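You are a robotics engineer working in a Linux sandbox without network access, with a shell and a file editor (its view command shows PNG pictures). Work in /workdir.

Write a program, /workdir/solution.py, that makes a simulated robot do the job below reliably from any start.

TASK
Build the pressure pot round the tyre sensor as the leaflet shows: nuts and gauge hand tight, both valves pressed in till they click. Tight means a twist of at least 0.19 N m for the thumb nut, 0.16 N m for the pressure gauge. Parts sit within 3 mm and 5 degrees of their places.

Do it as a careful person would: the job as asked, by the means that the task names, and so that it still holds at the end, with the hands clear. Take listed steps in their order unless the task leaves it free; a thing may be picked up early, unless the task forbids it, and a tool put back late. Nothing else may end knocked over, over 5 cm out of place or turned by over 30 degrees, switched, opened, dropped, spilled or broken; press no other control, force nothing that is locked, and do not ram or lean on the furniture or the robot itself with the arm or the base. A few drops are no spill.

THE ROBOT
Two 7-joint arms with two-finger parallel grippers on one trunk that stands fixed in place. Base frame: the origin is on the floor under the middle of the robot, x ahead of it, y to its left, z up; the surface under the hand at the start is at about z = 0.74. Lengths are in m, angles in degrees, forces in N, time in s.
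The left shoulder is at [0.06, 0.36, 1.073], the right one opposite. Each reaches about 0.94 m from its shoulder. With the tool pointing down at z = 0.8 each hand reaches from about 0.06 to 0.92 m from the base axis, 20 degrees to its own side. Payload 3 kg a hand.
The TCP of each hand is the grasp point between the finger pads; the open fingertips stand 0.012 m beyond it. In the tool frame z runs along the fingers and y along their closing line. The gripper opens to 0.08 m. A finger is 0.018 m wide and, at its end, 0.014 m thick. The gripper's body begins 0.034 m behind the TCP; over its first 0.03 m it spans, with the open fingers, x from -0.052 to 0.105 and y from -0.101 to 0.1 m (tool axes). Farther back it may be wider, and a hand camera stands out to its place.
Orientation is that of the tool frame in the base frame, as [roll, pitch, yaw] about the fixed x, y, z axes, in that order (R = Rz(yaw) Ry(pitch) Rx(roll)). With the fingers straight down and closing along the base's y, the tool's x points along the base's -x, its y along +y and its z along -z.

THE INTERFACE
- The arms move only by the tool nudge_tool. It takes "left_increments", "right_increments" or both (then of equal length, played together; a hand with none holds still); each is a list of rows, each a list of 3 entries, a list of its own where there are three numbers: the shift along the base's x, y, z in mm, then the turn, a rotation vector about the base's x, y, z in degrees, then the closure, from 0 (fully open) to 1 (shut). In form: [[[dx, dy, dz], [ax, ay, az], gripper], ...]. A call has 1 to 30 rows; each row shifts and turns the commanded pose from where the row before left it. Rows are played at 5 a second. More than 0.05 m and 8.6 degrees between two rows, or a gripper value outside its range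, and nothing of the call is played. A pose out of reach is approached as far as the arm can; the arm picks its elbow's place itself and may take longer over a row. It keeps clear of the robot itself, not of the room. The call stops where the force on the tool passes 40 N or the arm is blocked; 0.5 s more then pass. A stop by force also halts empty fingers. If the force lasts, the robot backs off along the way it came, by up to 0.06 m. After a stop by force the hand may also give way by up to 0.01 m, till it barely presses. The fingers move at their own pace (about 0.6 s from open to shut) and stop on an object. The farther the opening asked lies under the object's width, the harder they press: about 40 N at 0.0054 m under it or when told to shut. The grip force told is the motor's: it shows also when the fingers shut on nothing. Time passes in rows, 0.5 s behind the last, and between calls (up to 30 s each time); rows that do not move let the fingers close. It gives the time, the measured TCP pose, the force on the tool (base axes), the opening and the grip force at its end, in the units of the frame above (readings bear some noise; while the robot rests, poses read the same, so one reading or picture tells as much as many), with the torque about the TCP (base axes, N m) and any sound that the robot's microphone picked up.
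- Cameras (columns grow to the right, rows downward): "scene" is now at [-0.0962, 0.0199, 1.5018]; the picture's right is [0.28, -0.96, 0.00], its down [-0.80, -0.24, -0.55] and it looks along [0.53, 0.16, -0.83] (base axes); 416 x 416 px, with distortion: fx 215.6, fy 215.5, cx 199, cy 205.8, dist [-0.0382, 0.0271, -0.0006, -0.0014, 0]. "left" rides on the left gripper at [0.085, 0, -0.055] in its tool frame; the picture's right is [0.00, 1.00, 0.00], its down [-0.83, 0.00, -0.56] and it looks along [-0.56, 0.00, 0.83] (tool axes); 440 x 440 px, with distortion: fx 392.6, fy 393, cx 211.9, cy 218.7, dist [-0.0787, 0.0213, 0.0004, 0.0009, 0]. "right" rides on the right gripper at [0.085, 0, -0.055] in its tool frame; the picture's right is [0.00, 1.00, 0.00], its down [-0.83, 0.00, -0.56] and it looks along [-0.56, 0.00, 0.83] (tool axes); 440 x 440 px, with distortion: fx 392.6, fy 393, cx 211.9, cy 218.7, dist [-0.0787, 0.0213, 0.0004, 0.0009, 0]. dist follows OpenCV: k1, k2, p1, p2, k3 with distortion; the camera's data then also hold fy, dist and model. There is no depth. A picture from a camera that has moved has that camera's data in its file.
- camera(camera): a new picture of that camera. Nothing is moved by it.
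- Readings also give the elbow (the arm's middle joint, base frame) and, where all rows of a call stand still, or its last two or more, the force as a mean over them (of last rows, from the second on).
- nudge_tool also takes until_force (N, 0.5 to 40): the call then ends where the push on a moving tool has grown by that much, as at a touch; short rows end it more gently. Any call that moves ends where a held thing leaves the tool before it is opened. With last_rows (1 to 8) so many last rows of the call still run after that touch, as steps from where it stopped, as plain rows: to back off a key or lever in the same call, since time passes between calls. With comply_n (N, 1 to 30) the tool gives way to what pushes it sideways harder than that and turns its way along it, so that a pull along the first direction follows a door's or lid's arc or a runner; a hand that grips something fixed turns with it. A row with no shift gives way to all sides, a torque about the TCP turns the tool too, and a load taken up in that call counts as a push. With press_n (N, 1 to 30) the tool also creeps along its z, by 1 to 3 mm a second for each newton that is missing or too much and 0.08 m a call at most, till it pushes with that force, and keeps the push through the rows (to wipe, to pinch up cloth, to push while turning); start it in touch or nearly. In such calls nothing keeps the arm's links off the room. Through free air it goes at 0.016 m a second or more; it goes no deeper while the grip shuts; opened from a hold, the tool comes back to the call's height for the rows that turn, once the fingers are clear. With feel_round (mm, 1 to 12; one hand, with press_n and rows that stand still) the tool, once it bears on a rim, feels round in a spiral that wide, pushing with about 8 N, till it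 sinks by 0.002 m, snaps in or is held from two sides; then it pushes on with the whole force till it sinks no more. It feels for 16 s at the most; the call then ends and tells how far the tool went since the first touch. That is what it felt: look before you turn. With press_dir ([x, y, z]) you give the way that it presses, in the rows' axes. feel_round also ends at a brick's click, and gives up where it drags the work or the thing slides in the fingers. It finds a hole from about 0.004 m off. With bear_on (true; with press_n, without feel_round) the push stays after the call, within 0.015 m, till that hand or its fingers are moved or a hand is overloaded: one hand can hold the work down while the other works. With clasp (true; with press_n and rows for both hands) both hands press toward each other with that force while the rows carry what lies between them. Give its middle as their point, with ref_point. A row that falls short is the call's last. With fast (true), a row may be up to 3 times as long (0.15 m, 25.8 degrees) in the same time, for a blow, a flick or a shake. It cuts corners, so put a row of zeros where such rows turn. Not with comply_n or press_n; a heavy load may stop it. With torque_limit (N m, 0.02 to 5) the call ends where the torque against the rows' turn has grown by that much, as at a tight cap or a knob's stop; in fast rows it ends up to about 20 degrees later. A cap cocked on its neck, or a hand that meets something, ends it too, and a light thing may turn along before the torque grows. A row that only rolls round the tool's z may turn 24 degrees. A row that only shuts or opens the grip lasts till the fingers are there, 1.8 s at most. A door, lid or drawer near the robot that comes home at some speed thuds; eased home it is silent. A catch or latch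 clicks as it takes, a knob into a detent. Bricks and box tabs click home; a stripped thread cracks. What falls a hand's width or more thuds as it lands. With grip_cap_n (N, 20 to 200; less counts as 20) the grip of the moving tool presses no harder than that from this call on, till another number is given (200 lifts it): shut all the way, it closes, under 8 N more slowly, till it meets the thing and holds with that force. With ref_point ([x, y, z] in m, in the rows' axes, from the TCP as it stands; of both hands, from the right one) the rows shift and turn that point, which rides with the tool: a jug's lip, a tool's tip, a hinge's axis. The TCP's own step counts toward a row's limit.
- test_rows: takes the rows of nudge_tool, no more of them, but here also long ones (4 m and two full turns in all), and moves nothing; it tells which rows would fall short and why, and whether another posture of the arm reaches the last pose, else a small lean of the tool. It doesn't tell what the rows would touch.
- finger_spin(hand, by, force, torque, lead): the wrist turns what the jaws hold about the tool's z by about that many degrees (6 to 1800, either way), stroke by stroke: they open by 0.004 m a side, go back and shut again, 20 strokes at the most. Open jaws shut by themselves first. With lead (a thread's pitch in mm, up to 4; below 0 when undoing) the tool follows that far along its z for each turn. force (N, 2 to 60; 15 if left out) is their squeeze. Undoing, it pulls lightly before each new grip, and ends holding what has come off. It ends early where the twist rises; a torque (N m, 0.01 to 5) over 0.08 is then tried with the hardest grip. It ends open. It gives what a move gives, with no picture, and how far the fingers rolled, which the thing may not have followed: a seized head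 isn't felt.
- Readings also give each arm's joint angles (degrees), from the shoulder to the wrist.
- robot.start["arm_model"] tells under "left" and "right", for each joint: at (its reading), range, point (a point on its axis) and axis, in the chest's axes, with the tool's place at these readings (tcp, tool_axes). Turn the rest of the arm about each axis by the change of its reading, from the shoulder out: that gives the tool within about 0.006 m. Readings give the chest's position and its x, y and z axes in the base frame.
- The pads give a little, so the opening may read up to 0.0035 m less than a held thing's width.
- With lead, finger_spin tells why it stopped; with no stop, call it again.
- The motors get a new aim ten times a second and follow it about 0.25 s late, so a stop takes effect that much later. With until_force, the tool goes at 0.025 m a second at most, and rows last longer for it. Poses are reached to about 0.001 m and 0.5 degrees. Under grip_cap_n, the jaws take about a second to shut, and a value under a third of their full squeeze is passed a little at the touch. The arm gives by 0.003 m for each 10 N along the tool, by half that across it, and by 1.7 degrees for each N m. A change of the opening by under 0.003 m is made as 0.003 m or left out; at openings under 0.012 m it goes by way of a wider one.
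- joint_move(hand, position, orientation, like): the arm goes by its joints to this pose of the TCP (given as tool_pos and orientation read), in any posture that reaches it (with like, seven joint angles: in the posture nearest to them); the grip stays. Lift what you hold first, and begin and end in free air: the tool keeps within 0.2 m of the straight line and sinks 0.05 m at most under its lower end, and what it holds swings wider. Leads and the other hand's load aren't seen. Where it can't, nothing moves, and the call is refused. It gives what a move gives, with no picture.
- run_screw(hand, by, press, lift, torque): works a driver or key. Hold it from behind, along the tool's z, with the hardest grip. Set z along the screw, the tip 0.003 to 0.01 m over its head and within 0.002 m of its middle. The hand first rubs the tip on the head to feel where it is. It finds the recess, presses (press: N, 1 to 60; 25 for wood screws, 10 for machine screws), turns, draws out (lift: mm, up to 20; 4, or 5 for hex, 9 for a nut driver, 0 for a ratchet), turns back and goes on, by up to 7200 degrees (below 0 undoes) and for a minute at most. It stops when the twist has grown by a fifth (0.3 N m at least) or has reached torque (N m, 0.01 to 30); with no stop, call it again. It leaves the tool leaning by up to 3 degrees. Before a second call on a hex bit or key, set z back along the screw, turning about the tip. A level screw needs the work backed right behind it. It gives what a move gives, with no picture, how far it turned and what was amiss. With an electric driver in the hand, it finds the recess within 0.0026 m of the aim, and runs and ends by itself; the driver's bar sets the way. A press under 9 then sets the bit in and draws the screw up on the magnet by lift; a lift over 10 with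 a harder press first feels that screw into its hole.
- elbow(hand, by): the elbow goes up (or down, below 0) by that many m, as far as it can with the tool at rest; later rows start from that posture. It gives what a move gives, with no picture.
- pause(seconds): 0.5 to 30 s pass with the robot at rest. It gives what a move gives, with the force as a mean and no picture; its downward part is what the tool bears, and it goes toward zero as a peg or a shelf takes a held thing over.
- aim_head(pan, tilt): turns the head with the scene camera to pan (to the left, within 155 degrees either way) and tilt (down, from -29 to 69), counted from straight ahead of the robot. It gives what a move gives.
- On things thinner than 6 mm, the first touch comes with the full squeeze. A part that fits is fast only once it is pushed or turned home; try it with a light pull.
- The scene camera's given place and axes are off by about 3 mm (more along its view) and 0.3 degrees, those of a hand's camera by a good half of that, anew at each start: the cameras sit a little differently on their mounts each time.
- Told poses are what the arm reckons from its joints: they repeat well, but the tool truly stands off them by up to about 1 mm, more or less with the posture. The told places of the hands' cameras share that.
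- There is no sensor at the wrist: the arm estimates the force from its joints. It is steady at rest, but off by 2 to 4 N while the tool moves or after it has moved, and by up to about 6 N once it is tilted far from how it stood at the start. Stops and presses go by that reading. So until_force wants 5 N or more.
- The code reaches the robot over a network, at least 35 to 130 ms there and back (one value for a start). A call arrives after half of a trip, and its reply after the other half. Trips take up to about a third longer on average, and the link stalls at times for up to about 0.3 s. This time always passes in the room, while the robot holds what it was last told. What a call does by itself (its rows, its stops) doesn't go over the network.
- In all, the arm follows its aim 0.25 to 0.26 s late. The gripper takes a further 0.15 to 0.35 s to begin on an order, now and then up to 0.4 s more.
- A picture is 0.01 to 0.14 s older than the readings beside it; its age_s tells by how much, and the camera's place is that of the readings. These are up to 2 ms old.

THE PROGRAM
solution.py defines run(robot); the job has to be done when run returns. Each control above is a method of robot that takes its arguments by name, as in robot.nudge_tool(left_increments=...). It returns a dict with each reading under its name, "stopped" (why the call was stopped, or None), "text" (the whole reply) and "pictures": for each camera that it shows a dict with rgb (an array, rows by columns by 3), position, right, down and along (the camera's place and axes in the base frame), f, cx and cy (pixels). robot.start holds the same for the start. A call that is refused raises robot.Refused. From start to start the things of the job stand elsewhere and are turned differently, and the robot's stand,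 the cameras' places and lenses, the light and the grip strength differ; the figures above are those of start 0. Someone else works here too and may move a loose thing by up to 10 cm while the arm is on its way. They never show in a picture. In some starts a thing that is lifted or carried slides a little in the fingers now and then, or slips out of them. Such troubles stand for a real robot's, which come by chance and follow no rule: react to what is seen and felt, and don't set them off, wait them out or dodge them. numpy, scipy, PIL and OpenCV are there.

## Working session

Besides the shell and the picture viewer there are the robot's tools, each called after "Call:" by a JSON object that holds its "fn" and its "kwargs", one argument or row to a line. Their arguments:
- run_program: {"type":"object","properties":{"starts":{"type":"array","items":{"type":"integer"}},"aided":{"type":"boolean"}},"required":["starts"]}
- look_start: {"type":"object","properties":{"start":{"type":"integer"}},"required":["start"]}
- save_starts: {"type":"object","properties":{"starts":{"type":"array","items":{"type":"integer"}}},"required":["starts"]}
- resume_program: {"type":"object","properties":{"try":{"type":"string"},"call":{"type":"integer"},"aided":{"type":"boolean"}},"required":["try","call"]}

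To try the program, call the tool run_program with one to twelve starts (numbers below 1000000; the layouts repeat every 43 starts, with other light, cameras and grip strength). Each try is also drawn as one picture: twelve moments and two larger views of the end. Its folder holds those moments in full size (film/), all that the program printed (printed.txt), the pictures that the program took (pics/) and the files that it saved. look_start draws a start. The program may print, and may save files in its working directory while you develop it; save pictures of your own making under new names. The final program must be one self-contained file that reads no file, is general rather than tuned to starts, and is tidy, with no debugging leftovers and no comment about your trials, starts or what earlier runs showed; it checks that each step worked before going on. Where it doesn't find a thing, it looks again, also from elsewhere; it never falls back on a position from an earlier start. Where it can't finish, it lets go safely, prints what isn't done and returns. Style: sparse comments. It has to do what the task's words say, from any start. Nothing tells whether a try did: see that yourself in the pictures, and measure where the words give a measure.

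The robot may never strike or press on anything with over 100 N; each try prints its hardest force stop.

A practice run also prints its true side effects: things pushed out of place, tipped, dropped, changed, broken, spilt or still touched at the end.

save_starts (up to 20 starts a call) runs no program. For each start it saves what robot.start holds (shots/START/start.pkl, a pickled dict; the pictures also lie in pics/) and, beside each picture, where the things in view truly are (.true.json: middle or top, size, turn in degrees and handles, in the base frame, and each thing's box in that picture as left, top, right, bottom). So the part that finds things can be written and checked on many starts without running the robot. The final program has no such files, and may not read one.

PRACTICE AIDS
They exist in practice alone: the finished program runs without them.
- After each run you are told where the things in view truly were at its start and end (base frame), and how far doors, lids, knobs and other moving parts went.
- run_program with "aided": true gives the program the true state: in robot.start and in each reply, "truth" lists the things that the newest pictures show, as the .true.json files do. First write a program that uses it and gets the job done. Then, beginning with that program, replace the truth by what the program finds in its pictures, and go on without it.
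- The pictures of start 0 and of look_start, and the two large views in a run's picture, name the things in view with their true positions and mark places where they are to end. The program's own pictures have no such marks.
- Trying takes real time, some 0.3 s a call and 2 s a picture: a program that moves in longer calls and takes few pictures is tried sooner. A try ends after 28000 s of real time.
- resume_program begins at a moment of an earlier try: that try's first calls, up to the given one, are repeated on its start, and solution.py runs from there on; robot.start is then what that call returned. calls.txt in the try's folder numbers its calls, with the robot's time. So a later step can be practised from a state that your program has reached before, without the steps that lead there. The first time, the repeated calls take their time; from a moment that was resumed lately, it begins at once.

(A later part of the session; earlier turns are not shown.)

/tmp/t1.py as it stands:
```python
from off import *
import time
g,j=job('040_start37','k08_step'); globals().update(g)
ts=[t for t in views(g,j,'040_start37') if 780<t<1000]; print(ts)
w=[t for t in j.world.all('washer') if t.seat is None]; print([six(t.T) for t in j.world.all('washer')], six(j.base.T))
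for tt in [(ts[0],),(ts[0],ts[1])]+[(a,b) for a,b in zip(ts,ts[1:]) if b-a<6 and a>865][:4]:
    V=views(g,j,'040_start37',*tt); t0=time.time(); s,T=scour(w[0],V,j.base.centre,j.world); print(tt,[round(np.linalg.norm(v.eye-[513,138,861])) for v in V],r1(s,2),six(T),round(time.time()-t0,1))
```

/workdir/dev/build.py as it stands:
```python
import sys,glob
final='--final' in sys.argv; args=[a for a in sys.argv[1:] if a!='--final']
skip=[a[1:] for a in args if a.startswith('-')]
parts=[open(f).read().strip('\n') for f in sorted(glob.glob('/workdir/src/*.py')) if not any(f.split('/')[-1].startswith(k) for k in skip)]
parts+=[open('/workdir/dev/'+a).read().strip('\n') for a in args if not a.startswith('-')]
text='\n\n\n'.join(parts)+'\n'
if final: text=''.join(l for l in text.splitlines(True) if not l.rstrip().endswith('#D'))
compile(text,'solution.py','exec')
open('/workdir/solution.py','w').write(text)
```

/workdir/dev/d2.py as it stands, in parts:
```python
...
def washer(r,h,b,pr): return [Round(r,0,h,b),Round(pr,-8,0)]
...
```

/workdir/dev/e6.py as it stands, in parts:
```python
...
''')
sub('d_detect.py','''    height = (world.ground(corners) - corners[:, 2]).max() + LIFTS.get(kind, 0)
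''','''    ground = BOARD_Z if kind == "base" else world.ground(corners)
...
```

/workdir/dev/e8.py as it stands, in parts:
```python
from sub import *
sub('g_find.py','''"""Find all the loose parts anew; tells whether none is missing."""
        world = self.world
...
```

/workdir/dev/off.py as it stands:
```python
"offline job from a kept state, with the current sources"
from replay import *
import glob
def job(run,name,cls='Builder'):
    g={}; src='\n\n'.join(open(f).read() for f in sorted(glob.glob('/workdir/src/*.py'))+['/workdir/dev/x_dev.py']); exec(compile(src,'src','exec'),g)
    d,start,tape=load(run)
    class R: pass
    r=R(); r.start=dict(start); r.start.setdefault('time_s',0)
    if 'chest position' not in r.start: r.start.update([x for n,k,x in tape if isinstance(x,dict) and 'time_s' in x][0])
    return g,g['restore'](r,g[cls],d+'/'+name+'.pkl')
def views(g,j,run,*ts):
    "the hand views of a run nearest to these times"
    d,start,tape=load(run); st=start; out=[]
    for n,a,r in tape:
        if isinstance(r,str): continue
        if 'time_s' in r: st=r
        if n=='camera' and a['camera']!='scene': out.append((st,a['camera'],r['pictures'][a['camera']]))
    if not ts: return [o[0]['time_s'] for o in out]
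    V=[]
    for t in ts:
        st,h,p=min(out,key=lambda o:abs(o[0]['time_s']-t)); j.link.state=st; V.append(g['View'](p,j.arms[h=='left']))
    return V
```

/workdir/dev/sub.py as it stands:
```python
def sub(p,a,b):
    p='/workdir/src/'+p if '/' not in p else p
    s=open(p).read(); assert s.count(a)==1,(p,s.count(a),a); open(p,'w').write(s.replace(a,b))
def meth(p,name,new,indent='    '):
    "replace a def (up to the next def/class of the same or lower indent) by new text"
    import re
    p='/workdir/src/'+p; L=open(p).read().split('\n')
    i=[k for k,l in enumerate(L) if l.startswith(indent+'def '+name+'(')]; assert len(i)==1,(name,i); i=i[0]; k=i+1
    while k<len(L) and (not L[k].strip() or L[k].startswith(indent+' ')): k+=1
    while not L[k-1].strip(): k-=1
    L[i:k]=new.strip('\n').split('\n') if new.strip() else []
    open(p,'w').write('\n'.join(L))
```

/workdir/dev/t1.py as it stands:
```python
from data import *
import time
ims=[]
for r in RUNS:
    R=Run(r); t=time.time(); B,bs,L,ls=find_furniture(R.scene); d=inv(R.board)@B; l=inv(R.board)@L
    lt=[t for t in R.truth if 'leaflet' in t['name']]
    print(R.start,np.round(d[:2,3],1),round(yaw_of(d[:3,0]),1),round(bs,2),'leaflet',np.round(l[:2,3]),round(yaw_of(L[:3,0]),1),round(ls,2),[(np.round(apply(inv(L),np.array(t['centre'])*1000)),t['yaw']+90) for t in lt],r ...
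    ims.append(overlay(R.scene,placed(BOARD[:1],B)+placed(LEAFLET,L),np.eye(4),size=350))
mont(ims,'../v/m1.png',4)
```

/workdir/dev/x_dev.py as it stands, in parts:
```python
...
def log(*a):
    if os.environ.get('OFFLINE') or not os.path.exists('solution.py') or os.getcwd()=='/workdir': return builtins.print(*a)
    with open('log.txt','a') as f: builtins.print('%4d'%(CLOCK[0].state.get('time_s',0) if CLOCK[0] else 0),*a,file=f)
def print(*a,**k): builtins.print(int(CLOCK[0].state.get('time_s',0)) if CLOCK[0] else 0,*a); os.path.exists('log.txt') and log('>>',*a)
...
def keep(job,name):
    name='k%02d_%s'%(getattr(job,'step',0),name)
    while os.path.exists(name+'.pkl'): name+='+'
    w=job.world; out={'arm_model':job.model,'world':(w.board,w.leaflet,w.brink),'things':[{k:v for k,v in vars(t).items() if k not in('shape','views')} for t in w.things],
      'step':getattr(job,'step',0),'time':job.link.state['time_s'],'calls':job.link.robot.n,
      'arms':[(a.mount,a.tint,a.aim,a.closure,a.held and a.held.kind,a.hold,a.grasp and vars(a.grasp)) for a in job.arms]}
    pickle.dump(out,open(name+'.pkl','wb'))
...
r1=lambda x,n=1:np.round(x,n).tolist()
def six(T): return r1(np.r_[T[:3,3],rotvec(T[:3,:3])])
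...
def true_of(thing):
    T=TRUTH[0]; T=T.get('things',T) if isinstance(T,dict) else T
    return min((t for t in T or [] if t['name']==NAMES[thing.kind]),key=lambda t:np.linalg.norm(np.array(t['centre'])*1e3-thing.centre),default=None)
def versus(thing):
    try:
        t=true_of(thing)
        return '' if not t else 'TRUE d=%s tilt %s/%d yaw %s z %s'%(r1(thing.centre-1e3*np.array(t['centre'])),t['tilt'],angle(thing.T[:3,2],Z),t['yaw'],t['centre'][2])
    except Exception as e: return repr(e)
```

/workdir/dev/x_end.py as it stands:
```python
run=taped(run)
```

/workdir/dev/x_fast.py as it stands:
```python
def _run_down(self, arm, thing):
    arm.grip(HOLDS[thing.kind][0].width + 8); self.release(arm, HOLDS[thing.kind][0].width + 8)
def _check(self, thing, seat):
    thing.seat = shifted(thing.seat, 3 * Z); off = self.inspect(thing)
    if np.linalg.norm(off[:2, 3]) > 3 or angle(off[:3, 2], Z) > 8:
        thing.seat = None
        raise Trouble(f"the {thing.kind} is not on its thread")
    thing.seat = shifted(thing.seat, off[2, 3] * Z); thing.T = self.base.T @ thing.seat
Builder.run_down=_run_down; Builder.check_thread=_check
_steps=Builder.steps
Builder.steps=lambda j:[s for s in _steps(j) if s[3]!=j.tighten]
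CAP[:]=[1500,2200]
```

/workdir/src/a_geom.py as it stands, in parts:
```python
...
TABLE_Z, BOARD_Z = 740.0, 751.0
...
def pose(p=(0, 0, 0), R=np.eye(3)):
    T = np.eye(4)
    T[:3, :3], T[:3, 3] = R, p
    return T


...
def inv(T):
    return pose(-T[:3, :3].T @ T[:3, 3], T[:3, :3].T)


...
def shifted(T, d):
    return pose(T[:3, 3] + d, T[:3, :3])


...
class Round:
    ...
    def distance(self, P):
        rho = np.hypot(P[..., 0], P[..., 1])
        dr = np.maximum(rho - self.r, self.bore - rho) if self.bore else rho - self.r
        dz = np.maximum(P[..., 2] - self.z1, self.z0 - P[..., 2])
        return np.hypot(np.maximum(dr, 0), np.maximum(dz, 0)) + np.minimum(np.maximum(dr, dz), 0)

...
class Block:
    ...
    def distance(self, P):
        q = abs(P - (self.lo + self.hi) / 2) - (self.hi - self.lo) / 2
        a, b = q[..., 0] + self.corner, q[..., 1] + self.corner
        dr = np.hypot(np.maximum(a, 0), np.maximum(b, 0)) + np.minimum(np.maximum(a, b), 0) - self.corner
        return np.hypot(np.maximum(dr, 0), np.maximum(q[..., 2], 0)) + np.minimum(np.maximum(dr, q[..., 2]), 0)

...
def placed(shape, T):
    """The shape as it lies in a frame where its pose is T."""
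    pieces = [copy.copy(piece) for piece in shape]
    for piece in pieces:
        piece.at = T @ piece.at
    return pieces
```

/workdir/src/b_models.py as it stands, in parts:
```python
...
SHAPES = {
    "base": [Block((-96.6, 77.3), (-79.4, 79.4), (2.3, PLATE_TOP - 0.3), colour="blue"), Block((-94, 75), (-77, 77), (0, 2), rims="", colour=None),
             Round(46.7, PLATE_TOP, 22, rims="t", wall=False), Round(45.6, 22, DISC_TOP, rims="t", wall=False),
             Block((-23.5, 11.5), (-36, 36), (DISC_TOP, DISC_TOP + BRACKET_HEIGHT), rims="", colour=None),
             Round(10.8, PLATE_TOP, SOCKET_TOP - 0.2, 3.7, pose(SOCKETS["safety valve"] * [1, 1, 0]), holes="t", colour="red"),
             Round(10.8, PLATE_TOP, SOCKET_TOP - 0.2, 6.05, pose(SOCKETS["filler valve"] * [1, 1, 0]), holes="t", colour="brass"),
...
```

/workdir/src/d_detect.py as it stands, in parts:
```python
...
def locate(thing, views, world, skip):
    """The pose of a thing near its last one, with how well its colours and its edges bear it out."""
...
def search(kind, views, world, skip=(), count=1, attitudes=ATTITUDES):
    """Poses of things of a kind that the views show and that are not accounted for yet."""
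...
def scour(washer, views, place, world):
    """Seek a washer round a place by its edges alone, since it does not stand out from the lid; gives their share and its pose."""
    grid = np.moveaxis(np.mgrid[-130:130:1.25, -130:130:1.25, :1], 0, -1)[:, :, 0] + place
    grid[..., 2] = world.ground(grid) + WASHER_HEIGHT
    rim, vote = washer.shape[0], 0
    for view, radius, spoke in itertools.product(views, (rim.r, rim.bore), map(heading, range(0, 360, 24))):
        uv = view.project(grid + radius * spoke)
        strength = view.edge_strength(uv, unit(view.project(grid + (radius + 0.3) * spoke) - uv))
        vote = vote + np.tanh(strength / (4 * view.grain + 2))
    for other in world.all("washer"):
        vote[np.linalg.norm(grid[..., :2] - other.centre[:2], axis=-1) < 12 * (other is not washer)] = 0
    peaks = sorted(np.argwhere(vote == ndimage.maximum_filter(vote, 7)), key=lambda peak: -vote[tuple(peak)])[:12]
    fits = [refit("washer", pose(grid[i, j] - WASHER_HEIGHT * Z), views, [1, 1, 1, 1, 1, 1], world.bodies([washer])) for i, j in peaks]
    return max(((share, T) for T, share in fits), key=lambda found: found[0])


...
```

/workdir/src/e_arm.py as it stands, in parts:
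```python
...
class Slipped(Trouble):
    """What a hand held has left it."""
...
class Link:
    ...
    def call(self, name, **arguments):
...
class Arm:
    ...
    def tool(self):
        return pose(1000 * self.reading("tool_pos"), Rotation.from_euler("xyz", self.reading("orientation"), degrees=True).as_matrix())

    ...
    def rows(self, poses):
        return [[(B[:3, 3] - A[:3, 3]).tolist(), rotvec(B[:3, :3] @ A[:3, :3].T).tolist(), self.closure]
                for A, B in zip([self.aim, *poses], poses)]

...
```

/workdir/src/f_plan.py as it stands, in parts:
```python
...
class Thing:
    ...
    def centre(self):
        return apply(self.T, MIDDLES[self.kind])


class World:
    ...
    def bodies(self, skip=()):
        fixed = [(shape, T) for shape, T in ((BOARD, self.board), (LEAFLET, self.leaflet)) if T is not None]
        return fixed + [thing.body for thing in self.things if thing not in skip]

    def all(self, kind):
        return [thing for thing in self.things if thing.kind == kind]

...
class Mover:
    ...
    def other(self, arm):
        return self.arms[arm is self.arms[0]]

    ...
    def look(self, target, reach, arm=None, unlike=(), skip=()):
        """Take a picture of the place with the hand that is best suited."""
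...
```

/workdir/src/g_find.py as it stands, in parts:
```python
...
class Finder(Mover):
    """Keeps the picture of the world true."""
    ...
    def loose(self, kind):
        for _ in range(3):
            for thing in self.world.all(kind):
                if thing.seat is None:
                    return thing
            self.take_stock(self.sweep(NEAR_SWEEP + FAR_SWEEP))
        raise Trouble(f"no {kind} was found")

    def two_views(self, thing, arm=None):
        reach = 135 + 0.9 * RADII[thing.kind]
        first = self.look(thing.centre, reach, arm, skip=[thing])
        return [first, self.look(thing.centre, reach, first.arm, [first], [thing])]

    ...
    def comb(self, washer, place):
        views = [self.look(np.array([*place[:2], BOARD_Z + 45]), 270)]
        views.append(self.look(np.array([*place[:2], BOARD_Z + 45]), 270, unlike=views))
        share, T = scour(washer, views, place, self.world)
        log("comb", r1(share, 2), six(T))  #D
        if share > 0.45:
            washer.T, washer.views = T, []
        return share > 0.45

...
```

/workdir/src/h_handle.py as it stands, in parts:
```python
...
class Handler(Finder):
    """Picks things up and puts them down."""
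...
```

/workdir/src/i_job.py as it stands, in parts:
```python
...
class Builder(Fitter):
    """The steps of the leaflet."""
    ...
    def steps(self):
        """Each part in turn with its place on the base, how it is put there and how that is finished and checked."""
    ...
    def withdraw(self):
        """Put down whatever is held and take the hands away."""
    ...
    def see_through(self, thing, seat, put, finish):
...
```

```bash
cd /workdir/dev; cat > /tmp/e4.py <<'E'
from sub import *
sub('d_detect.py','''    for other in world.all("washer"):
        vote[np.linalg.norm(grid[..., :2] - other.centre[:2], axis=-1) < 12 * (other is not washer)] = 0
''','''    vote *= distance(grid - Z, world.bodies([washer])) > 1.2
''')
sub('g_find.py','''        views = [self.look(np.array([*place[:2], BOARD_Z + 45]), 270)]
        views.append(self.look(np.array([*place[:2], BOARD_Z + 45]), 270, unlike=views))
''','''        target = np.array([*place[:2], BOARD_Z + 45])
        views = [self.look(target, 280)]
        views.append(self.look(target, 280, unlike=views))
''')
sub('g_find.py','''        if share > 0.45:
            washer.T, washer.views = T, []
        return share > 0.45''','''        if share > 0.48:
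            washer.T, washer.views = T, []
        return share > 0.48''')
E
PYTHONPATH=.:$PYTHONPATH python3 /tmp/e4.py; OFFLINE=1 PYTHONPATH=.:$PYTHONPATH python3 /tmp/t1.py | tail -3; cat > /tmp/t2.py <<'E'
from off import *
import time
for run,k,t0,t1 in (('040_start41','k13_step',1219,1240),('040_start16','k13_step',1045,1160)):
    g,j=job(run,k); globals().update(g)
    ts=[t for t in views(g,j,run) if t0<t<t1]; print(ts)
    base=j.base; parts=j.fitted; print(six(base.T))
    SHAPES['base']=base.shape=base.shape+[p for part in parts for p in placed(part.shape,part.seat)]
    j.world.things=[t for t in j.world.things if t not in parts]
    c=min(ts,key=lambda t:abs(t-(1233 if '41' in run else 1152))); i=ts.index(c)
    V=views(g,j,run,ts[i-1],ts[i]); t0=time.time()
    print([(r1(s,2),six(T)) for s,T in search('base',V[:1],j.world,[base])],time.time()-t0)
    base.T=search('base',V[:1],j.world,[base])[0][1]
    T,c,e=locate(base,V,j.world,[base]); print(six(T),c,e,time.time()-t0)
E
OFFLINE=1 PYTHONPATH=.:$PYTHONPATH python3 /tmp/t2.py
```

```text
871 (869.1, 871.5) [537, 533] 0.0 [389.1, 21.2, 751.0, 0.0, 0.0, 0.0] 0.7
880 (878.0, 880.5) [165, 183] 0.46 [513.3, 138.3, 860.0, -0.5, -0.3, 0.0] 1.0
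884 (880.5, 884.3) [183, 128] 0.64 [513.6, 138.2, 860.0, -0.1, 0.1, -0.0] 1.0
0 REPLAY OFF right [-64.6, -224.7, -96.0, -1.3, 4.9, -29.9]
0 REPLAY OFF left [-302.2, -239.5, 68.4, 0.0, -0.0, 0.0]Traceback (most recent call last):
  File "/tmp/t2.py", line 5, in <module>
    ts=[t for t in views(g,j,run) if t0<t<t1]; print(ts)
                   ~~~~~^^^^^^^^^
  File "/workdir/dev/off.py", line 13, in views
    d,start,tape=load(run); st=start; out=[]
                 ~~~~^^^^^
  File "/workdir/dev/replay.py", line 5, in load
    d=sorted(glob.glob('/workdir/runs/%s*'%d))[0]; start,tape=pickle.load(open(d+'/tape.pkl','rb')); k=1
      ~~~~~~~~~~~~~~~~~~~~~~~~~~~~~~~~~~~~~~~~^^^
IndexError: list index out of range
```

```bash
cd /workdir/dev; sed -i 's/\brun\b/RUN/g' /tmp/t2.py; OFFLINE=1 PYTHONPATH=.:$PYTHONPATH python3 /tmp/t2.py
```

```text
0 REPLAY OFF right [-64.6, -224.7, -96.0, -1.3, 4.9, -29.9]
0 REPLAY OFF left [-302.2, -239.5, 68.4, 0.0, -0.0, 0.0]
0 [1219.2, 1224.5, 1227.1, 1230.7, 1233.4, 1236.6]
0 [665.7, 40.5, 750.7, -0.0, 0.2, 0.1]
1233 [(0.85, [633.5, 53.5, 751.0, 0.0, 0.0, 12.0])] 0.6684567928314209
1233 [642.4, 54.8, 751.3, -0.2, -0.1, 12.8] 0.7439388036727905 0.551968369711587 4.320451259613037
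0 REPLAY OFF right [-186.8, 297.4, 15.4, 0.0, 0.0, 0.0]
0 REPLAY OFF left [-166.6, 106.9, -98.8, 1.2, 4.9, 30.1]
0 [1050.8, 1052.7, 1055.1, 1058.3, 1060.8, 1066.4, 1069.2, 1071.0, 1073.8, 1076.4, 1081.9, 1083.7, 1085.7, 1087.5, 1093.1, 1094.7, 1096.8, 1098.6, 1103.8, 1105.6, 1107.7, 1109.5, 1111.9, 1115.1, 1117.5, 1120.8, 1127.3, 1132.2, 1134.2, 1137.0, 1139.7, 1141.9, 1150.0, 1152.9]
0 [567.9, 142.9, 750.9, 0.1, 0.1, -0.1]
1152 [(0.8, [489.8, 139.7, 751.0, 0.0, 0.0, 42.0])] 0.6553153991699219
1152 [499.7, 149.1, 750.4, -0.0, -0.3, 44.1] 0.7923610806465149 0.5639276173359384 4.609949350357056
```

```bash
cd /workdir/dev; cat > x_drop.py <<'E'
DROP={'rows':None,'left':{},'rng':None}
TIMES={'sensor':2,'seal':1,'tube':2,'lid':2,'washer':1,'nut':0.4,'gauge':3,'safety valve':0,'filler valve':0}
_play=Arm.play
def _dplay(self,poses,**o):
    k=DROP['rows']
    if k is not None and self.held:
        if o: k=0; poses=[self.aim]
        if len(poses)>k:
            DROP['rows']=None; chunk=poses[:min(k+3,30)]; rows=self.rows(chunk); wide=float(np.clip(1-(self.opening+16)/80,0,1))
            for r in rows[min(k,len(rows)-1):]: r[2]=wide
            self.link.call('nudge_tool',**{self.name+'_increments':rows}); self.closure=wide; self.aim=self.tool
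            self.link.call('pause',seconds=.5)
            log('DROPPED',self.held.kind,six(self.tool@self.hold)); raise Slipped('dropped '+self.held.kind)
        DROP['rows']=k-len(poses)
    return _play(self,poses,**o)
Arm.play=_dplay
_fetch=Handler.fetch
def _dfetch(self,thing,goal):
    arm=_fetch(self,thing,goal); rng=DROP['rng']=DROP['rng'] or np.random.default_rng(int(abs(self.world.board[0,3])*1000))
    n=DROP['left'].setdefault(id(thing),int(TIMES[thing.kind]+rng.random()))
    if n: DROP['left'][id(thing)]=n-1; DROP['rows']=int(rng.integers(1,13))
    return arm
Handler.fetch=_dfetch
_again=Finder.find_again
def _dagain(self,thing,effort=0):
    try: _again(self,thing,effort)
    finally: log('AGAIN',thing.kind,six(thing.T),versus(thing))
Finder.find_again=_dagain
_rec=Builder.recover
def _drec(self,thing,seat):
    DROP['rows']=None; t0=DROP.setdefault(('t',self.step),self.link.state['time_s'])
    if self.link.state['time_s']-t0>(330 if thing.kind=='gauge' else 260): raise KeyError
    _rec(self,thing,seat)
Builder.recover=_drec
_see=Builder.see_through
def _dsee(self,thing,seat,put,finish):
    try: _see(self,thing,seat,put,finish)
    except (KeyError,Trouble):
        print('GAVE UP',thing.kind,versus(thing)); keep(self,'gaveup')
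        for arm in self.arms:
            if arm.held: self.withdraw()
        t=true_of(thing)
        if t and thing.seat is None:
            thing.T=shifted(thing.T,np.array(t['centre'])*1e3-thing.centre)
            with contextlib.suppress(Trouble): self.two_views(thing)
        if thing.kind in('tube','lid','seal'): self.step=12
        if thing.kind in('washer','nut') and thing.seat is None: thing.kind+=''; thing.seat=inv(self.base.T)@thing.T
Builder.see_through=_dsee
def _dbuild(self):
    S=self.steps()
    while self.step<len(S):
        kind,place,put,finish=S[self.step]; log("STEP",self.step,kind); keep(self,'step')
        self.see_through(self.loose(kind),pose(place),put,finish); self.step+=1
Builder.build=_dbuild
CAP[:]=[2000,2500]
E
python3 build.py x_dev.py x_fast.py x_drop.py x_end.py
```

```text
(no output)
```

Call:
{"fn": "run_program", "kwargs": {
  "starts": [7,26,14,27],
  "aided": true
}}

```text
start 7: the program ran to its end; ended at 1516 s after 760 calls; force stops 0; side effects: none; picture: runs/041_start7/film.png
truly, at the start (base frame, m): pot base middle [0.661, 0.057, 0.804], turned -89.0 degrees; sealed tyre sensor middle [0.602, 0.222, 0.764], turned -171.0 degrees; rubber seal middle [0.794, 0.361, 0.761], turned -89.0 degrees; pot tube middle [0.792, 0.216, 0.778], turned -89.0 degrees; rubber seal middle [0.644, 0.359, 0.761], turned -89.0 degrees; pot lid middle [0.806, -0.159, 0.773], turned -89.0 degrees; thick washer middle [0.682, -0.121, 0.76], turned -89.0 degrees; thick washer middle [0.683, -0.176, 0.76], turned -89.0 degrees; thick washer middle [0.684, -0.231, 0.76], turned -89.0 degrees; thumb nut middle [0.65, -0.368, 0.758], turned -137.0 degrees; thumb nut middle [0.576, -0.186, 0.758], turned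 -75.0 degrees; thumb nut middle [0.675, -0.323, 0.758], turned 93.0 degrees; pressure gauge middle [0.752, -0.298, 0.771], turned 92.0 degrees; filler valve middle [0.582, -0.122, 0.76], turned 106.0 degrees; safety valve middle [0.567, -0.303, 0.76], turned 40.0 degrees; beige parts board middle [0.715, 0.03, 0.753], turned -89.0 degrees
truly, at the end (base frame, m): pot base middle [0.661, 0.057, 0.804], turned -89.0 degrees; sealed tyre sensor middle [0.765, 0.119, 0.768], turned 81.0 degrees; rubber seal middle [0.67, 0.058, 0.769], turned -103.0 degrees; pot tube middle [0.671, 0.056, 0.799], turned 100.0 degrees; rubber seal middle [0.644, 0.359, 0.761], turned -89.0 degrees; pot lid middle [0.806, -0.159, 0.773], turned -89.0 degrees; thick washer middle [0.682, -0.121, 0.76], turned -89.0 degrees; thick washer middle [0.683, -0.176, 0.76], turned -89.0 degrees; thick washer middle [0.684, -0.231, 0.76], turned -89.0 degrees; thumb nut middle [0.65, -0.368, 0.758], turned -137.0 degrees; thumb nut middle [0.576, -0.185, 0.758], turned -75.0 degrees; thumb nut middle [0.675, -0.323, 0.758], turned 93.0 degrees; pressure gauge middle [0.589, -0.095, 0.771], turned 119.0 degrees
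192 the fingers did not close on the filler valve
314 sensor: dropped sensor
332 sensor: there is no way to grip the sensor
370 sensor: there is no way to grip the sensor
410 sensor: there is no way to grip the sensor
447 sensor: there is no way to grip the sensor
484 sensor: there is no way to grip the sensor
520 sensor: there is no way to grip the sensor
555 sensor: there is no way to grip the sensor
555 GAVE UP sensor TRUE d=[17.2, -5.8, -4.0] tilt 12/12 yaw 69.0 z 0.77
614 seal: dropped seal
729 tube: dropped tube
769 tube: dropped tube
968 tube: the tube is nowhere to be seen
1100 tube: the tube is nowhere to be seen
1100 GAVE UP tube TRUE d=[-0.4, 1.7, -2.4] tilt 0/1 yaw 100.0 z 0.799
1135 gauge: dropped gauge
1180 gauge: dropped gauge
1223 gauge: dropped gauge
1286 gauge: the gauge does not take to its thread
1316 gauge: the gauge does not take to its thread
1381 gauge: the gauge does not take to its thread
1409 gauge: the gauge does not take to its thread
1480 gauge: the gauge does not take to its thread
1480 GAVE UP gauge TRUE d=[-85.1, 168.9, -74.8] tilt 1/0 yaw -92.0 z 0.846
1516 The pot is built.

start 26: the program ran to its end; ended at 1989 s after 1030 calls; force stops 0; side effects: pot gauge was dropped, not set down; picture: runs/041_start26/film.png
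truly, at the start (base frame, m): pot base middle [0.505, 0.14, 0.804], turned -90.0 degrees; sealed tyre sensor middle [0.344, 0.212, 0.762], turned -180.0 degrees; rubber seal middle [0.6, 0.47, 0.761], turned -90.0 degrees; pot tube middle [0.57, 0.297, 0.778], turned 1.0 degrees; rubber seal middle [0.45, 0.47, 0.761], turned -90.0 degrees; pot lid middle [0.603, -0.05, 0.773], turned -90.0 degrees; thumb nut middle [0.372, 0.121, 0.758], turned 92.0 degrees; thumb nut middle [0.504, -0.245, 0.758], turned 134.0 degrees; thumb nut middle [0.415, 0.029, 0.758], turned -148.0 degrees; pressure gauge middle [0.61, -0.19, 0.776], turned -90.0 degrees; filler valve middle [0.356, -0.083, 0.76], turned -15.0 degrees; safety valve middle [0.477, -0.169, 0.76], turned 1.0 degrees; beige parts board middle [0.515, 0.14, 0.753], turned -90.0 degrees
truly, at the end (base frame, m): pot base middle [0.506, 0.14, 0.804], turned -90.0 degrees; rubber seal middle [0.516, 0.14, 0.829], turned 169.0 degrees; pot tube middle [0.516, 0.139, 0.799], turned -30.0 degrees; rubber seal middle [0.515, 0.14, 0.769], turned -165.0 degrees; pot lid middle [0.524, 0.141, 0.846], turned -90.0 degrees; thick washer middle [0.488, 0.055, 0.759], turned 154.0 degrees; thick washer middle [0.524, 0.033, 0.752], turned -117.0 degrees; thick washer middle [0.482, 0.042, 0.752], turned -158.0 degrees; thumb nut middle [0.485, 0.087, 0.856], turned 29.0 degrees; thumb nut middle [0.485, 0.193, 0.856], turned 37.0 degrees; thumb nut middle [0.577, 0.14, 0.856], turned -6.0 degrees; pressure gauge middle [0.516, 0.141, 0.872], turned 119.0 degrees; filler valve middle [0.438, 0.195, 0.793], turned 92.0 degrees; safety valve middle [0.437, 0.085, 0.788], turned -173.0 degrees
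321 the sensor has been moved
451 sensor: dropped sensor
588 sensor: dropped sensor
751 seal: dropped seal
785 seal: the seal does not sit in its place
878 tube: dropped tube
916 seal: dropped seal
1012 lid: dropped lid
1060 washer: dropped washer
1082 washer: there is no way to grip the washer
1106 washer: there is no way to grip the washer
1123 washer: there is no way to grip the washer
1141 washer: there is no way to grip the washer
1158 washer: there is no way to grip the washer
1175 washer: there is no way to grip the washer
1192 washer: there is no way to grip the washer
1192 GAVE UP washer TRUE d=[-0.8, -0.5, 0.5] tilt 0/0 yaw -117.0 z 0.752
1233 washer: dropped washer
1259 washer: there is no way to grip the washer
1276 washer: there is no way to grip the washer
1294 washer: there is no way to grip the washer
1311 washer: there is no way to grip the washer
1328 washer: there is no way to grip the washer
1345 washer: there is no way to grip the washer
1362 washer: there is no way to grip the washer
1362 GAVE UP washer TRUE d=[-0.7, -0.7, 0.5] tilt 0/1 yaw -158.0 z 0.752
1401 washer: dropped washer
1434 washer: there is no way to grip the washer
1452 washer: there is no way to grip the washer
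1470 washer: there is no way to grip the washer
1487 washer: there is no way to grip the washer
1504 washer: there is no way to grip the washer
1521 washer: there is no way to grip the washer
1537 washer: there is no way to grip the washer
1537 GAVE UP washer TRUE d=[-0.3, -0.8, -1.1] tilt 90/89 yaw 154.0 z 0.759
1572 nut: dropped nut
1806 gauge: dropped gauge
1849 gauge: dropped gauge
1897 gauge: dropped gauge
1960 gauge: the gauge does not take to its thread
1989 The pot is built.

start 14: the program ran to its end; ended at 1881 s after 1023 calls; force stops 0; side effects: pot gauge was dropped, not set down; pot tube was dropped, not set down; pot lid was dropped, not set down; picture: runs/041_start14/film.png
truly, at the start (base frame, m): pot base middle [0.606, 0.09, 0.804], turned -90.0 degrees; sealed tyre sensor middle [0.453, 0.216, 0.764], turned 27.0 degrees; rubber seal middle [0.7, 0.42, 0.761], turned -90.0 degrees; pot tube middle [0.703, 0.261, 0.778], turned -76.0 degrees; rubber seal middle [0.55, 0.42, 0.761], turned -90.0 degrees; pot lid middle [0.703, -0.1, 0.773], turned -90.0 degrees; thick washer middle [0.58, -0.06, 0.76], turned -90.0 degrees; thick washer middle [0.58, -0.115, 0.76], turned -90.0 degrees; thick washer middle [0.58, -0.17, 0.76], turned -90.0 degrees; thumb nut middle [0.594, 0.21, 0.758], turned -58.0 degrees; thumb nut middle [0.437, 0.058, 0.75], turned 174.0 degrees; thumb nut middle [0.478, -0.237, 0.758], turned 69.0 degrees; pressure gauge middle [0.71, -0.24, 0.776], turned -90.0 degrees; filler valve middle [0.512, -0.171, 0.76], turned -45.0 degrees; safety valve middle [0.467, -0.018, 0.76], turned -165.0 degrees; beige parts board middle [0.615, 0.09, 0.753], turned -90.0 degrees
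truly, at the end (base frame, m): pot base middle [0.606, 0.09, 0.804], turned -90.0 degrees; sealed tyre sensor middle [0.627, 0.09, 0.79], turned -90.0 degrees; pot tube middle [0.615, 0.09, 0.799], turned 121.0 degrees; rubber seal middle [0.615, 0.089, 0.769], turned -135.0 degrees; pot lid middle [0.622, 0.09, 0.846], turned -90.0 degrees; thumb nut middle [0.584, 0.143, 0.856], turned -114.0 degrees; thumb nut middle [0.676, 0.09, 0.856], turned 18.0 degrees; pressure gauge middle [0.671, -0.044, 0.775], turned 24.0 degrees; filler valve middle [0.537, 0.144, 0.793], turned 175.0 degrees; safety valve middle [0.537, 0.034, 0.788], turned -143.0 degrees
252 sensor: dropped sensor
322 sensor: dropped sensor
440 seal: dropped seal
539 tube: dropped tube
585 tube: dropped tube
710 seal: dropped seal
806 lid: the lid slipped out of the fingers
852 lid: dropped lid
898 lid: dropped lid
991 washer: dropped washer
1071 washer: dropped washer
1165 washer: dropped washer
1397 nut: there is no way to grip the nut
1433 nut: there is no way to grip the nut
1527 nut: dropped nut
1550 nut: there is no way to grip the nut
1577 nut: there is no way to grip the nut
1602 nut: there is no way to grip the nut
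1627 nut: there is no way to grip the nut
1653 nut: there is no way to grip the nut
1653 GAVE UP nut TRUE d=[0.4, -1.3, 0.1] tilt 90/90 yaw -5.0 z 0.852
1704 gauge: dropped gauge
1750 gauge: dropped gauge
1767 gauge: there is no way to grip the gauge
1792 gauge: there is no way to grip the gauge
1810 gauge: there is no way to grip the gauge
1828 gauge: there is no way to grip the gauge
1846 gauge: there is no way to grip the gauge
1864 gauge: there is no way to grip the gauge
1864 GAVE UP gauge TRUE d=[0.5, -0.8, -1.3] tilt 170/170 yaw 24.0 z 0.775
1880 The pot is built.

start 27: the program ran to its end; ended at 1788 s after 988 calls; force stops 2, the hardest at 40 N; side effects: none; picture: runs/041_start27/film.png
truly, at the start (base frame, m): pot base middle [0.557, 0.006, 0.804], turned -91.0 degrees; sealed tyre sensor middle [0.489, 0.205, 0.764], turned -156.0 degrees; rubber seal middle [0.656, 0.335, 0.761], turned -91.0 degrees; pot tube middle [0.649, 0.19, 0.778], turned -91.0 degrees; rubber seal middle [0.506, 0.337, 0.761], turned -91.0 degrees; pot lid middle [0.653, -0.185, 0.773], turned -91.0 degrees; thick washer middle [0.53, -0.143, 0.76], turned -91.0 degrees; thick washer middle [0.529, -0.198, 0.76], turned -91.0 degrees; thick washer middle [0.529, -0.253, 0.76], turned -91.0 degrees; thumb nut middle [0.702, -0.044, 0.758], turned -57.0 degrees; thumb nut middle [0.407, -0.252, 0.758], turned -78.0 degrees; thumb nut middle [0.425, -0.401, 0.751], turned 167.0 degrees; pressure gauge middle [0.658, -0.325, 0.776], turned -91.0 degrees; filler valve middle [0.583, -0.28, 0.76], turned -141.0 degrees; safety valve middle [0.547, -0.378, 0.76], turned -86.0 degrees; beige parts board middle [0.567, 0.006, 0.753], turned -91.0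 degrees
truly, at the end (base frame, m): pot base middle [0.558, 0.006, 0.804], turned -91.0 degrees; sealed tyre sensor middle [0.58, 0.005, 0.79], turned -91.0 degrees; rubber seal middle [0.567, 0.007, 0.769], turned -174.0 degrees; pot tube middle [0.567, 0.006, 0.799], turned 70.0 degrees; rubber seal middle [0.568, 0.008, 0.829], turned -115.0 degrees; pot lid middle [0.543, -0.08, 0.816], turned 14.0 degrees; thick washer middle [0.529, -0.198, 0.76], turned -91.0 degrees; thick washer middle [0.529, -0.253, 0.76], turned -91.0 degrees; thumb nut middle [0.702, -0.044, 0.758], turned -57.0 degrees; thumb nut middle [0.407, -0.252, 0.758], turned -78.0 degrees; thumb nut middle [0.425, -0.401, 0.751], turned 167.0 degrees; pressure gauge middle [0.652, -0.178, 0.776], turned 59.0 degrees; filler valve middle [0.49, 0.063, 0.793], turned -119.0 degrees; safety valve middle [0.488, -0.047, 0.788], turned -78.0 degrees
283 filler valve: the filler valve does not stand in its socket
525 sensor: dropped sensor
542 sensor: the sensor does not sit in its place
576 sensor: the sensor slipped out of the fingers
592 sensor: the sensor does not sit in its place
628 sensor: dropped sensor
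644 sensor: the sensor does not sit in its place
735 seal: dropped seal
770 seal: the seal does not sit in its place
845 seal: the left hand did not get there: stopped in row 12 (left hand): the force on the tool passed its limit at 40 N (the readings are from after the stop); the commanded pose is now the measured one
866 seal: the left hand did not get there: stopped in row 12 (left hand): the force on the tool passed its limit at 40 N (the readings are from after the stop); the commanded pose is now the measured one
959 tube: dropped tube
1006 tube: dropped tube
1108 seal: dropped seal
1202 lid: dropped lid
1246 lid: dropped lid
1333 lid: the lid is nowhere to be seen
1438 lid: the lid is nowhere to be seen
1539 lid: the lid is nowhere to be seen
1539 GAVE UP lid TRUE d=[-25.4, 48.0, -31.0] tilt 67/0 yaw 14.0 z 0.816
1568 gauge: dropped gauge
1611 gauge: dropped gauge
1658 gauge: dropped gauge
1677 gauge: there is no way to grip the gauge
1699 gauge: there is no way to grip the gauge
1722 gauge: there is no way to grip the gauge
1745 gauge: there is no way to grip the gauge
1767 gauge: there is no way to grip the gauge
1767 GAVE UP gauge TRUE d=[-0.3, -1.0, -0.9] tilt 91/92 yaw 59.0 z 0.776
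1788 The pot is built.
```

```bash
cd /workdir; for s in 7 26 14 27; do echo == $s; grep "DROPPED\|AGAIN" runs/041_start$s/log.txt | cut -c1-190; done
```

```text
== 7
 195 AGAIN filler valve [659.9, -174.8, 763.1, -13.5, -96.2, -0.0] TRUE d=[0.7, -0.6, 0.2] tilt 90/97 yaw 79.0 z 0.76
 314 DROPPED sensor [658.1, 78.0, 880.9, -0.2, 0.3, -7.9]
 320 AGAIN sensor [775.5, 120.8, 750.9, 0.0, 0.0, 156.0] TRUE d=[16.5, -4.2, -6.7] tilt 12/0 yaw 69.0 z 0.77
 614 DROPPED seal [727.6, 189.5, 886.3, 0.3, -0.1, -1.7]
 621 AGAIN seal [743.0, 210.9, 800.3, 1.2, -47.4, 0.0] TRUE d=[-0.6, -2.2, 9.8] tilt 44/47 yaw -153.0 z 0.792
 729 DROPPED tube [768.7, 173.1, 895.6, 0.1, 0.1, 123.6]
 737 AGAIN tube [778.0, 187.6, 751.0, 0.0, 0.0, 0.0] TRUE d=[-0.0, 1.6, -9.0] tilt 10/0 yaw -33.0 z 0.787
 769 DROPPED tube [775.0, 176.2, 894.8, -7.4, 8.1, 98.0]
 776 AGAIN tube [781.4, 188.8, 751.0, 0.0, 0.0, 0.0] TRUE d=[1.4, 2.8, -9.0] tilt 10/0 yaw -33.0 z 0.787
 968 AGAIN tube [669.9, 58.0, 769.6, -1.8, 1.2, -149.3] TRUE d=[-0.4, 1.7, -2.4] tilt 0/1 yaw 100.0 z 0.799
1100 AGAIN tube [669.9, 58.0, 769.6, -1.8, 1.2, -149.3] TRUE d=[-0.4, 1.7, -2.4] tilt 0/1 yaw 100.0 z 0.799
1135 DROPPED gauge [729.6, -205.9, 803.5, -0.1, 0.6, -1.9]
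1143 AGAIN gauge [732.1, -230.1, 754.0, 0.0, 0.0, 0.0] TRUE d=[-1.9, -0.1, 2.9] tilt 0/0 yaw 147.0 z 0.771
1180 DROPPED gauge [708.0, -118.4, 815.3, 0.2, 0.2, 88.1]
1186 AGAIN gauge [709.8, -126.3, 754.0, 0.0, 0.0, 0.0] TRUE d=[-1.2, -2.3, 2.9] tilt 0/0 yaw -144.0 z 0.771
1223 DROPPED gauge [693.7, -50.6, 843.4, -0.1, 0.0, 58.5]
1230 AGAIN gauge [695.4, -66.5, 754.0, 0.0, 0.0, 0.0] TRUE d=[0.4, -2.5, 2.9] tilt 0/0 yaw -60.0 z 0.771
== 26
 329 AGAIN sensor [343.8, 228.1, 750.9, -0.0, -0.0, -96.0] TRUE d=[1.8, 16.1, 1.3] tilt 17/0 yaw 180.0 z 0.762
 451 DROPPED sensor [466.8, 61.9, 880.7, -0.2, -0.1, 39.6]
 456 AGAIN sensor [454.7, 33.3, 751.5, 0.0, 0.0, 60.0] TRUE d=[-12.3, -13.7, -10.1] tilt 15/0 yaw -33.0 z 0.774
 588 DROPPED sensor [492.1, 107.7, 879.9, 0.1, -0.1, 4.4]
 594 AGAIN sensor [463.1, 29.5, 750.9, 0.0, 0.0, 168.0] TRUE d=[-8.9, -7.5, -9.7] tilt 15/0 yaw -74.0 z 0.773
 751 DROPPED seal [514.1, 141.5, 886.0, -0.4, 0.4, -138.3]
 781 AGAIN seal [502.5, 194.4, 771.6, 0.0, 0.0, 0.0] TRUE d=[-1.5, -6.6, -3.2] tilt 21/0 yaw -136.0 z 0.777
 878 DROPPED tube [514.5, 141.3, 865.8, 0.2, 0.1, -30.2]
 916 DROPPED seal [586.0, 428.5, 885.4, -0.6, 0.1, -95.1]
 923 AGAIN seal [596.2, 465.6, 758.7, 0.0, 0.0, 0.0] TRUE d=[-0.8, -1.4, -0.1] tilt 0/0 yaw -95.0 z 0.761
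1012 DROPPED lid [515.3, 140.1, 864.9, -0.2, 0.1, -0.2]
1060 DROPPED washer [538.9, 63.7, 891.2, -0.1, 0.2, 37.5]
1068 AGAIN washer [523.5, 32.7, 759.0, 0.0, 0.0, 0.0] TRUE d=[-0.5, -0.3, 8.5] tilt 0/0 yaw -117.0 z 0.752
1233 DROPPED washer [482.4, 64.3, 893.0, 0.3, 0.5, 55.9]
1240 AGAIN washer [481.9, 41.2, 759.0, 0.0, 0.0, 0.0] TRUE d=[-0.1, -0.8, 8.5] tilt 0/0 yaw -158.0 z 0.752
1401 DROPPED washer [483.5, 57.2, 892.5, 0.3, 0.3, 67.4]
1419 AGAIN washer [480.8, 40.8, 750.5, 0.1, 0.2, 0.0] TRUE d=[-1.2, -1.2, -0.0] tilt 0/0 yaw -158.0 z 0.752
1572 DROPPED nut [471.4, 67.5, 882.8, -0.5, -0.2, -42.8]
1578 AGAIN nut [447.0, -8.3, 756.1, 6.5, 43.2, 0.0] TRUE d=[-3.1, -0.0, 3.2] tilt 0/43 yaw -117.0 z 0.758
1806 DROPPED gauge [606.2, -176.8, 913.4, -0.2, 0.6, 23.0]
1812 AGAIN gauge [608.8, -189.3, 754.0, 0.0, 0.0, 0.0] TRUE d=[-1.2, -0.3, -2.1] tilt 0/0 yaw -95.0 z 0.776
1849 DROPPED gauge [588.8, -116.0, 915.5, 0.2, 0.3, 47.8]
1856 AGAIN gauge [595.3, -137.5, 754.0, 0.0, 0.0, 0.0] TRUE d=[-0.7, -0.5, 2.9] tilt 0/0 yaw -62.0 z 0.771
1897 DROPPED gauge [576.5, -70.0, 913.8, -0.1, 0.8, 40.7]
1903 AGAIN gauge [582.5, -90.5, 754.0, 0.0, 0.0, 0.0] TRUE d=[-0.5, -0.5, 2.9] tilt 0/0 yaw -24.0 z 0.771
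== 14
 252 DROPPED sensor [469.8, 192.2, 881.4, 0.7, 0.4, 109.1]
 263 AGAIN sensor [462.3, 199.7, 750.9, 0.0, 0.0, 120.0] TRUE d=[8.3, -17.3, -0.7] tilt 0/0 yaw 27.0 z 0.764
 322 DROPPED sensor [461.6, 202.0, 881.4, 0.1, -0.1, 116.9]
 332 AGAIN sensor [460.3, 199.8, 750.9, 0.0, 0.0, 120.0] TRUE d=[8.3, -17.2, -0.7] tilt 0/0 yaw 27.0 z 0.764
 440 DROPPED seal [599.6, 156.6, 885.7, -0.5, -0.2, -130.8]
 448 AGAIN seal [585.7, 211.4, 767.3, 0.0, 0.0, 0.0] TRUE d=[0.7, -6.6, 7.5] tilt 9/0 yaw -118.0 z 0.762
 539 DROPPED tube [661.6, 180.4, 896.6, -0.2, 0.5, 162.1]
 546 AGAIN tube [673.9, 195.7, 766.4, 0.0, 0.0, 0.0] TRUE d=[-0.1, -0.3, 5.4] tilt 10/0 yaw -18.0 z 0.788
 585 DROPPED tube [669.1, 166.9, 898.6, -6.1, 6.7, 55.7]
 592 AGAIN tube [672.9, 189.7, 766.7, 0.0, 0.0, 0.0] TRUE d=[-1.1, -3.3, 5.7] tilt 10/0 yaw -20.0 z 0.788
 710 DROPPED seal [690.9, 368.3, 886.2, -0.2, 0.4, 126.1]
 718 AGAIN seal [699.9, 392.8, 758.7, 0.0, 0.0, 0.0] TRUE d=[0.9, -0.2, -0.1] tilt 0/0 yaw -75.0 z 0.761
 815 AGAIN lid [693.9, -101.2, 758.8, 0.0, 0.0, 0.0] TRUE d=[-9.1, -0.2, -0.6] tilt 0/0 yaw -91.0 z 0.773
 852 DROPPED lid [692.8, -73.6, 845.1, 0.2, -0.5, 103.4]
 858 AGAIN lid [693.9, -101.2, 758.8, 0.0, 0.0, 0.0] TRUE d=[-8.1, 0.8, -0.6] tilt 0/0 yaw -91.0 z 0.773
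 898 DROPPED lid [656.1, -59.2, 883.8, -0.2, 0.1, -57.1]
 906 AGAIN lid [663.9, -67.2, 758.8, 0.0, 0.0, 48.0] TRUE d=[-5.1, -6.2, -0.6] tilt 0/0 yaw -40.0 z 0.773
 991 DROPPED washer [595.5, -79.2, 891.7, -0.3, 0.6, 110.0]
 997 AGAIN washer [605.2, -129.6, 759.0, 0.0, 0.0, 0.0] TRUE d=[-0.8, 2.4, 8.5] tilt 180/0 yaw -168.0 z 0.752
1071 DROPPED washer [581.1, -130.8, 892.1, 0.4, -0.2, 121.9]
1078 AGAIN washer [613.7, -168.8, 759.0, 0.0, 0.0, 0.0] TRUE d=[-1.3, 2.2, 8.5] tilt 180/0 yaw -116.0 z 0.752
1165 DROPPED washer [581.5, 5.7, 861.8, -0.1, -0.1, 99.9]
1171 AGAIN washer [579.5, -60.1, 759.0, 0.0, 0.0, 0.0] TRUE d=[-0.5, -0.1, 0.5] tilt 0/0 yaw -90.0 z 0.76
1527 DROPPED nut [625.0, 103.1, 882.3, 0.9, 0.4, -117.6]
1534 AGAIN nut [648.7, 96.0, 851.7, -82.8, 15.6, 0.0] TRUE d=[0.0, -1.0, 0.4] tilt 90/84 yaw -5.0 z 0.852
1704 DROPPED gauge [680.8, -140.8, 916.0, -0.5, 0.5, 41.3]
1711 AGAIN gauge [677.0, -128.3, 754.0, 0.0, 0.0, 0.0] TRUE d=[-0.0, 6.7, 4.9] tilt 41/0 yaw -22.0 z 0.769
1750 DROPPED gauge [665.2, -103.0, 921.9, -22.9, 33.3, 108.9]
1755 AGAIN gauge [669.6, -48.5, 754.0, 0.0, 0.0, 0.0] TRUE d=[-1.4, -4.5, -1.1] tilt 170/0 yaw 24.0 z 0.775
== 27
 315 AGAIN filler valve [458.5, 85.7, 767.5, -36.9, -99.4, -0.0] TRUE d=[0.2, -0.4, 1.0] tilt 90/106 yaw 71.0 z 0.76
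 525 DROPPED sensor [561.8, 7.3, 814.5, -0.0, -0.4, -1.0]
 628 DROPPED sensor [562.7, 7.4, 786.3, 0.1, -0.3, -0.7]
 735 DROPPED seal [569.0, 8.8, 886.3, 0.0, -0.1, -138.7]
 765 AGAIN seal [586.7, 82.0, 771.7, 0.0, 0.0, 0.0] TRUE d=[0.7, -9.0, 3.9] tilt 17/0 yaw -133.0 z 0.77
 959 DROPPED tube [650.6, 190.8, 892.1, 0.1, -0.6, 167.9]
 967 AGAIN tube [638.3, 118.6, 760.1, -5.8, 2.3, 0.0] TRUE d=[2.4, 2.3, -0.1] tilt 10/6 yaw -89.0 z 0.787
1006 DROPPED tube [596.6, 32.7, 901.7, -6.2, 2.8, 7.8]
1014 AGAIN tube [682.0, 161.6, 751.0, 0.0, 0.0, 0.0] TRUE d=[1.0, -0.4, 0.0] tilt 180/0 yaw 101.0 z 0.778
1108 DROPPED seal [507.6, 308.9, 885.8, -0.2, -0.2, -82.1]
1115 AGAIN seal [508.5, 336.4, 758.7, 0.0, 0.0, 0.0] TRUE d=[1.5, -0.6, -0.1] tilt 0/0 yaw -90.0 z 0.761
1202 DROPPED lid [596.0, -127.7, 886.5, -0.1, 0.2, 39.3]
1208 AGAIN lid [616.1, -149.5, 758.8, 0.0, 0.0, 18.0] TRUE d=[-6.9, -6.5, 0.4] tilt 8/0 yaw -70.0 z 0.772
1246 DROPPED lid [517.7, -32.3, 900.0, -1.4, 0.9, 103.4]
1333 AGAIN lid [517.6, -32.0, 771.4, 0.0, 0.0, 0.0] TRUE d=[-25.4, 48.0, -31.0] tilt 67/0 yaw 14.0 z 0.816
1438 AGAIN lid [517.6, -32.0, 771.4, 0.0, 0.0, 0.0] TRUE d=[-25.4, 48.0, -31.0] tilt 67/0 yaw 14.0 z 0.816
1539 AGAIN lid [517.6, -32.0, 771.4, 0.0, 0.0, 0.0] TRUE d=[-25.4, 48.0, -31.0] tilt 67/0 yaw 14.0 z 0.816
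1568 DROPPED gauge [621.1, -193.9, 818.6, -0.2, 0.5, 136.3]
1574 AGAIN gauge [633.4, -236.2, 754.0, 0.0, 0.0, 0.0] TRUE d=[-0.6, -0.2, 2.9] tilt 0/0 yaw -59.0 z 0.771
1611 DROPPED gauge [625.4, -208.8, 831.0, -0.1, -0.5, 9.6]
1618 AGAIN gauge [636.5, -246.6, 796.3, 173.6, -7.3, 0.0] TRUE d=[0.5, -4.8, 8.5] tilt 43/173 yaw -42.0 z 0.768
1658 DROPPED gauge [605.9, -152.5, 844.3, 28.2, 8.6, 28.4]
1664 AGAIN gauge [631.2, -173.9, 782.2, 29.2, 89.8, 0.0] TRUE d=[-1.9, -2.0, 4.7] tilt 91/94 yaw 59.0 z 0.776
```

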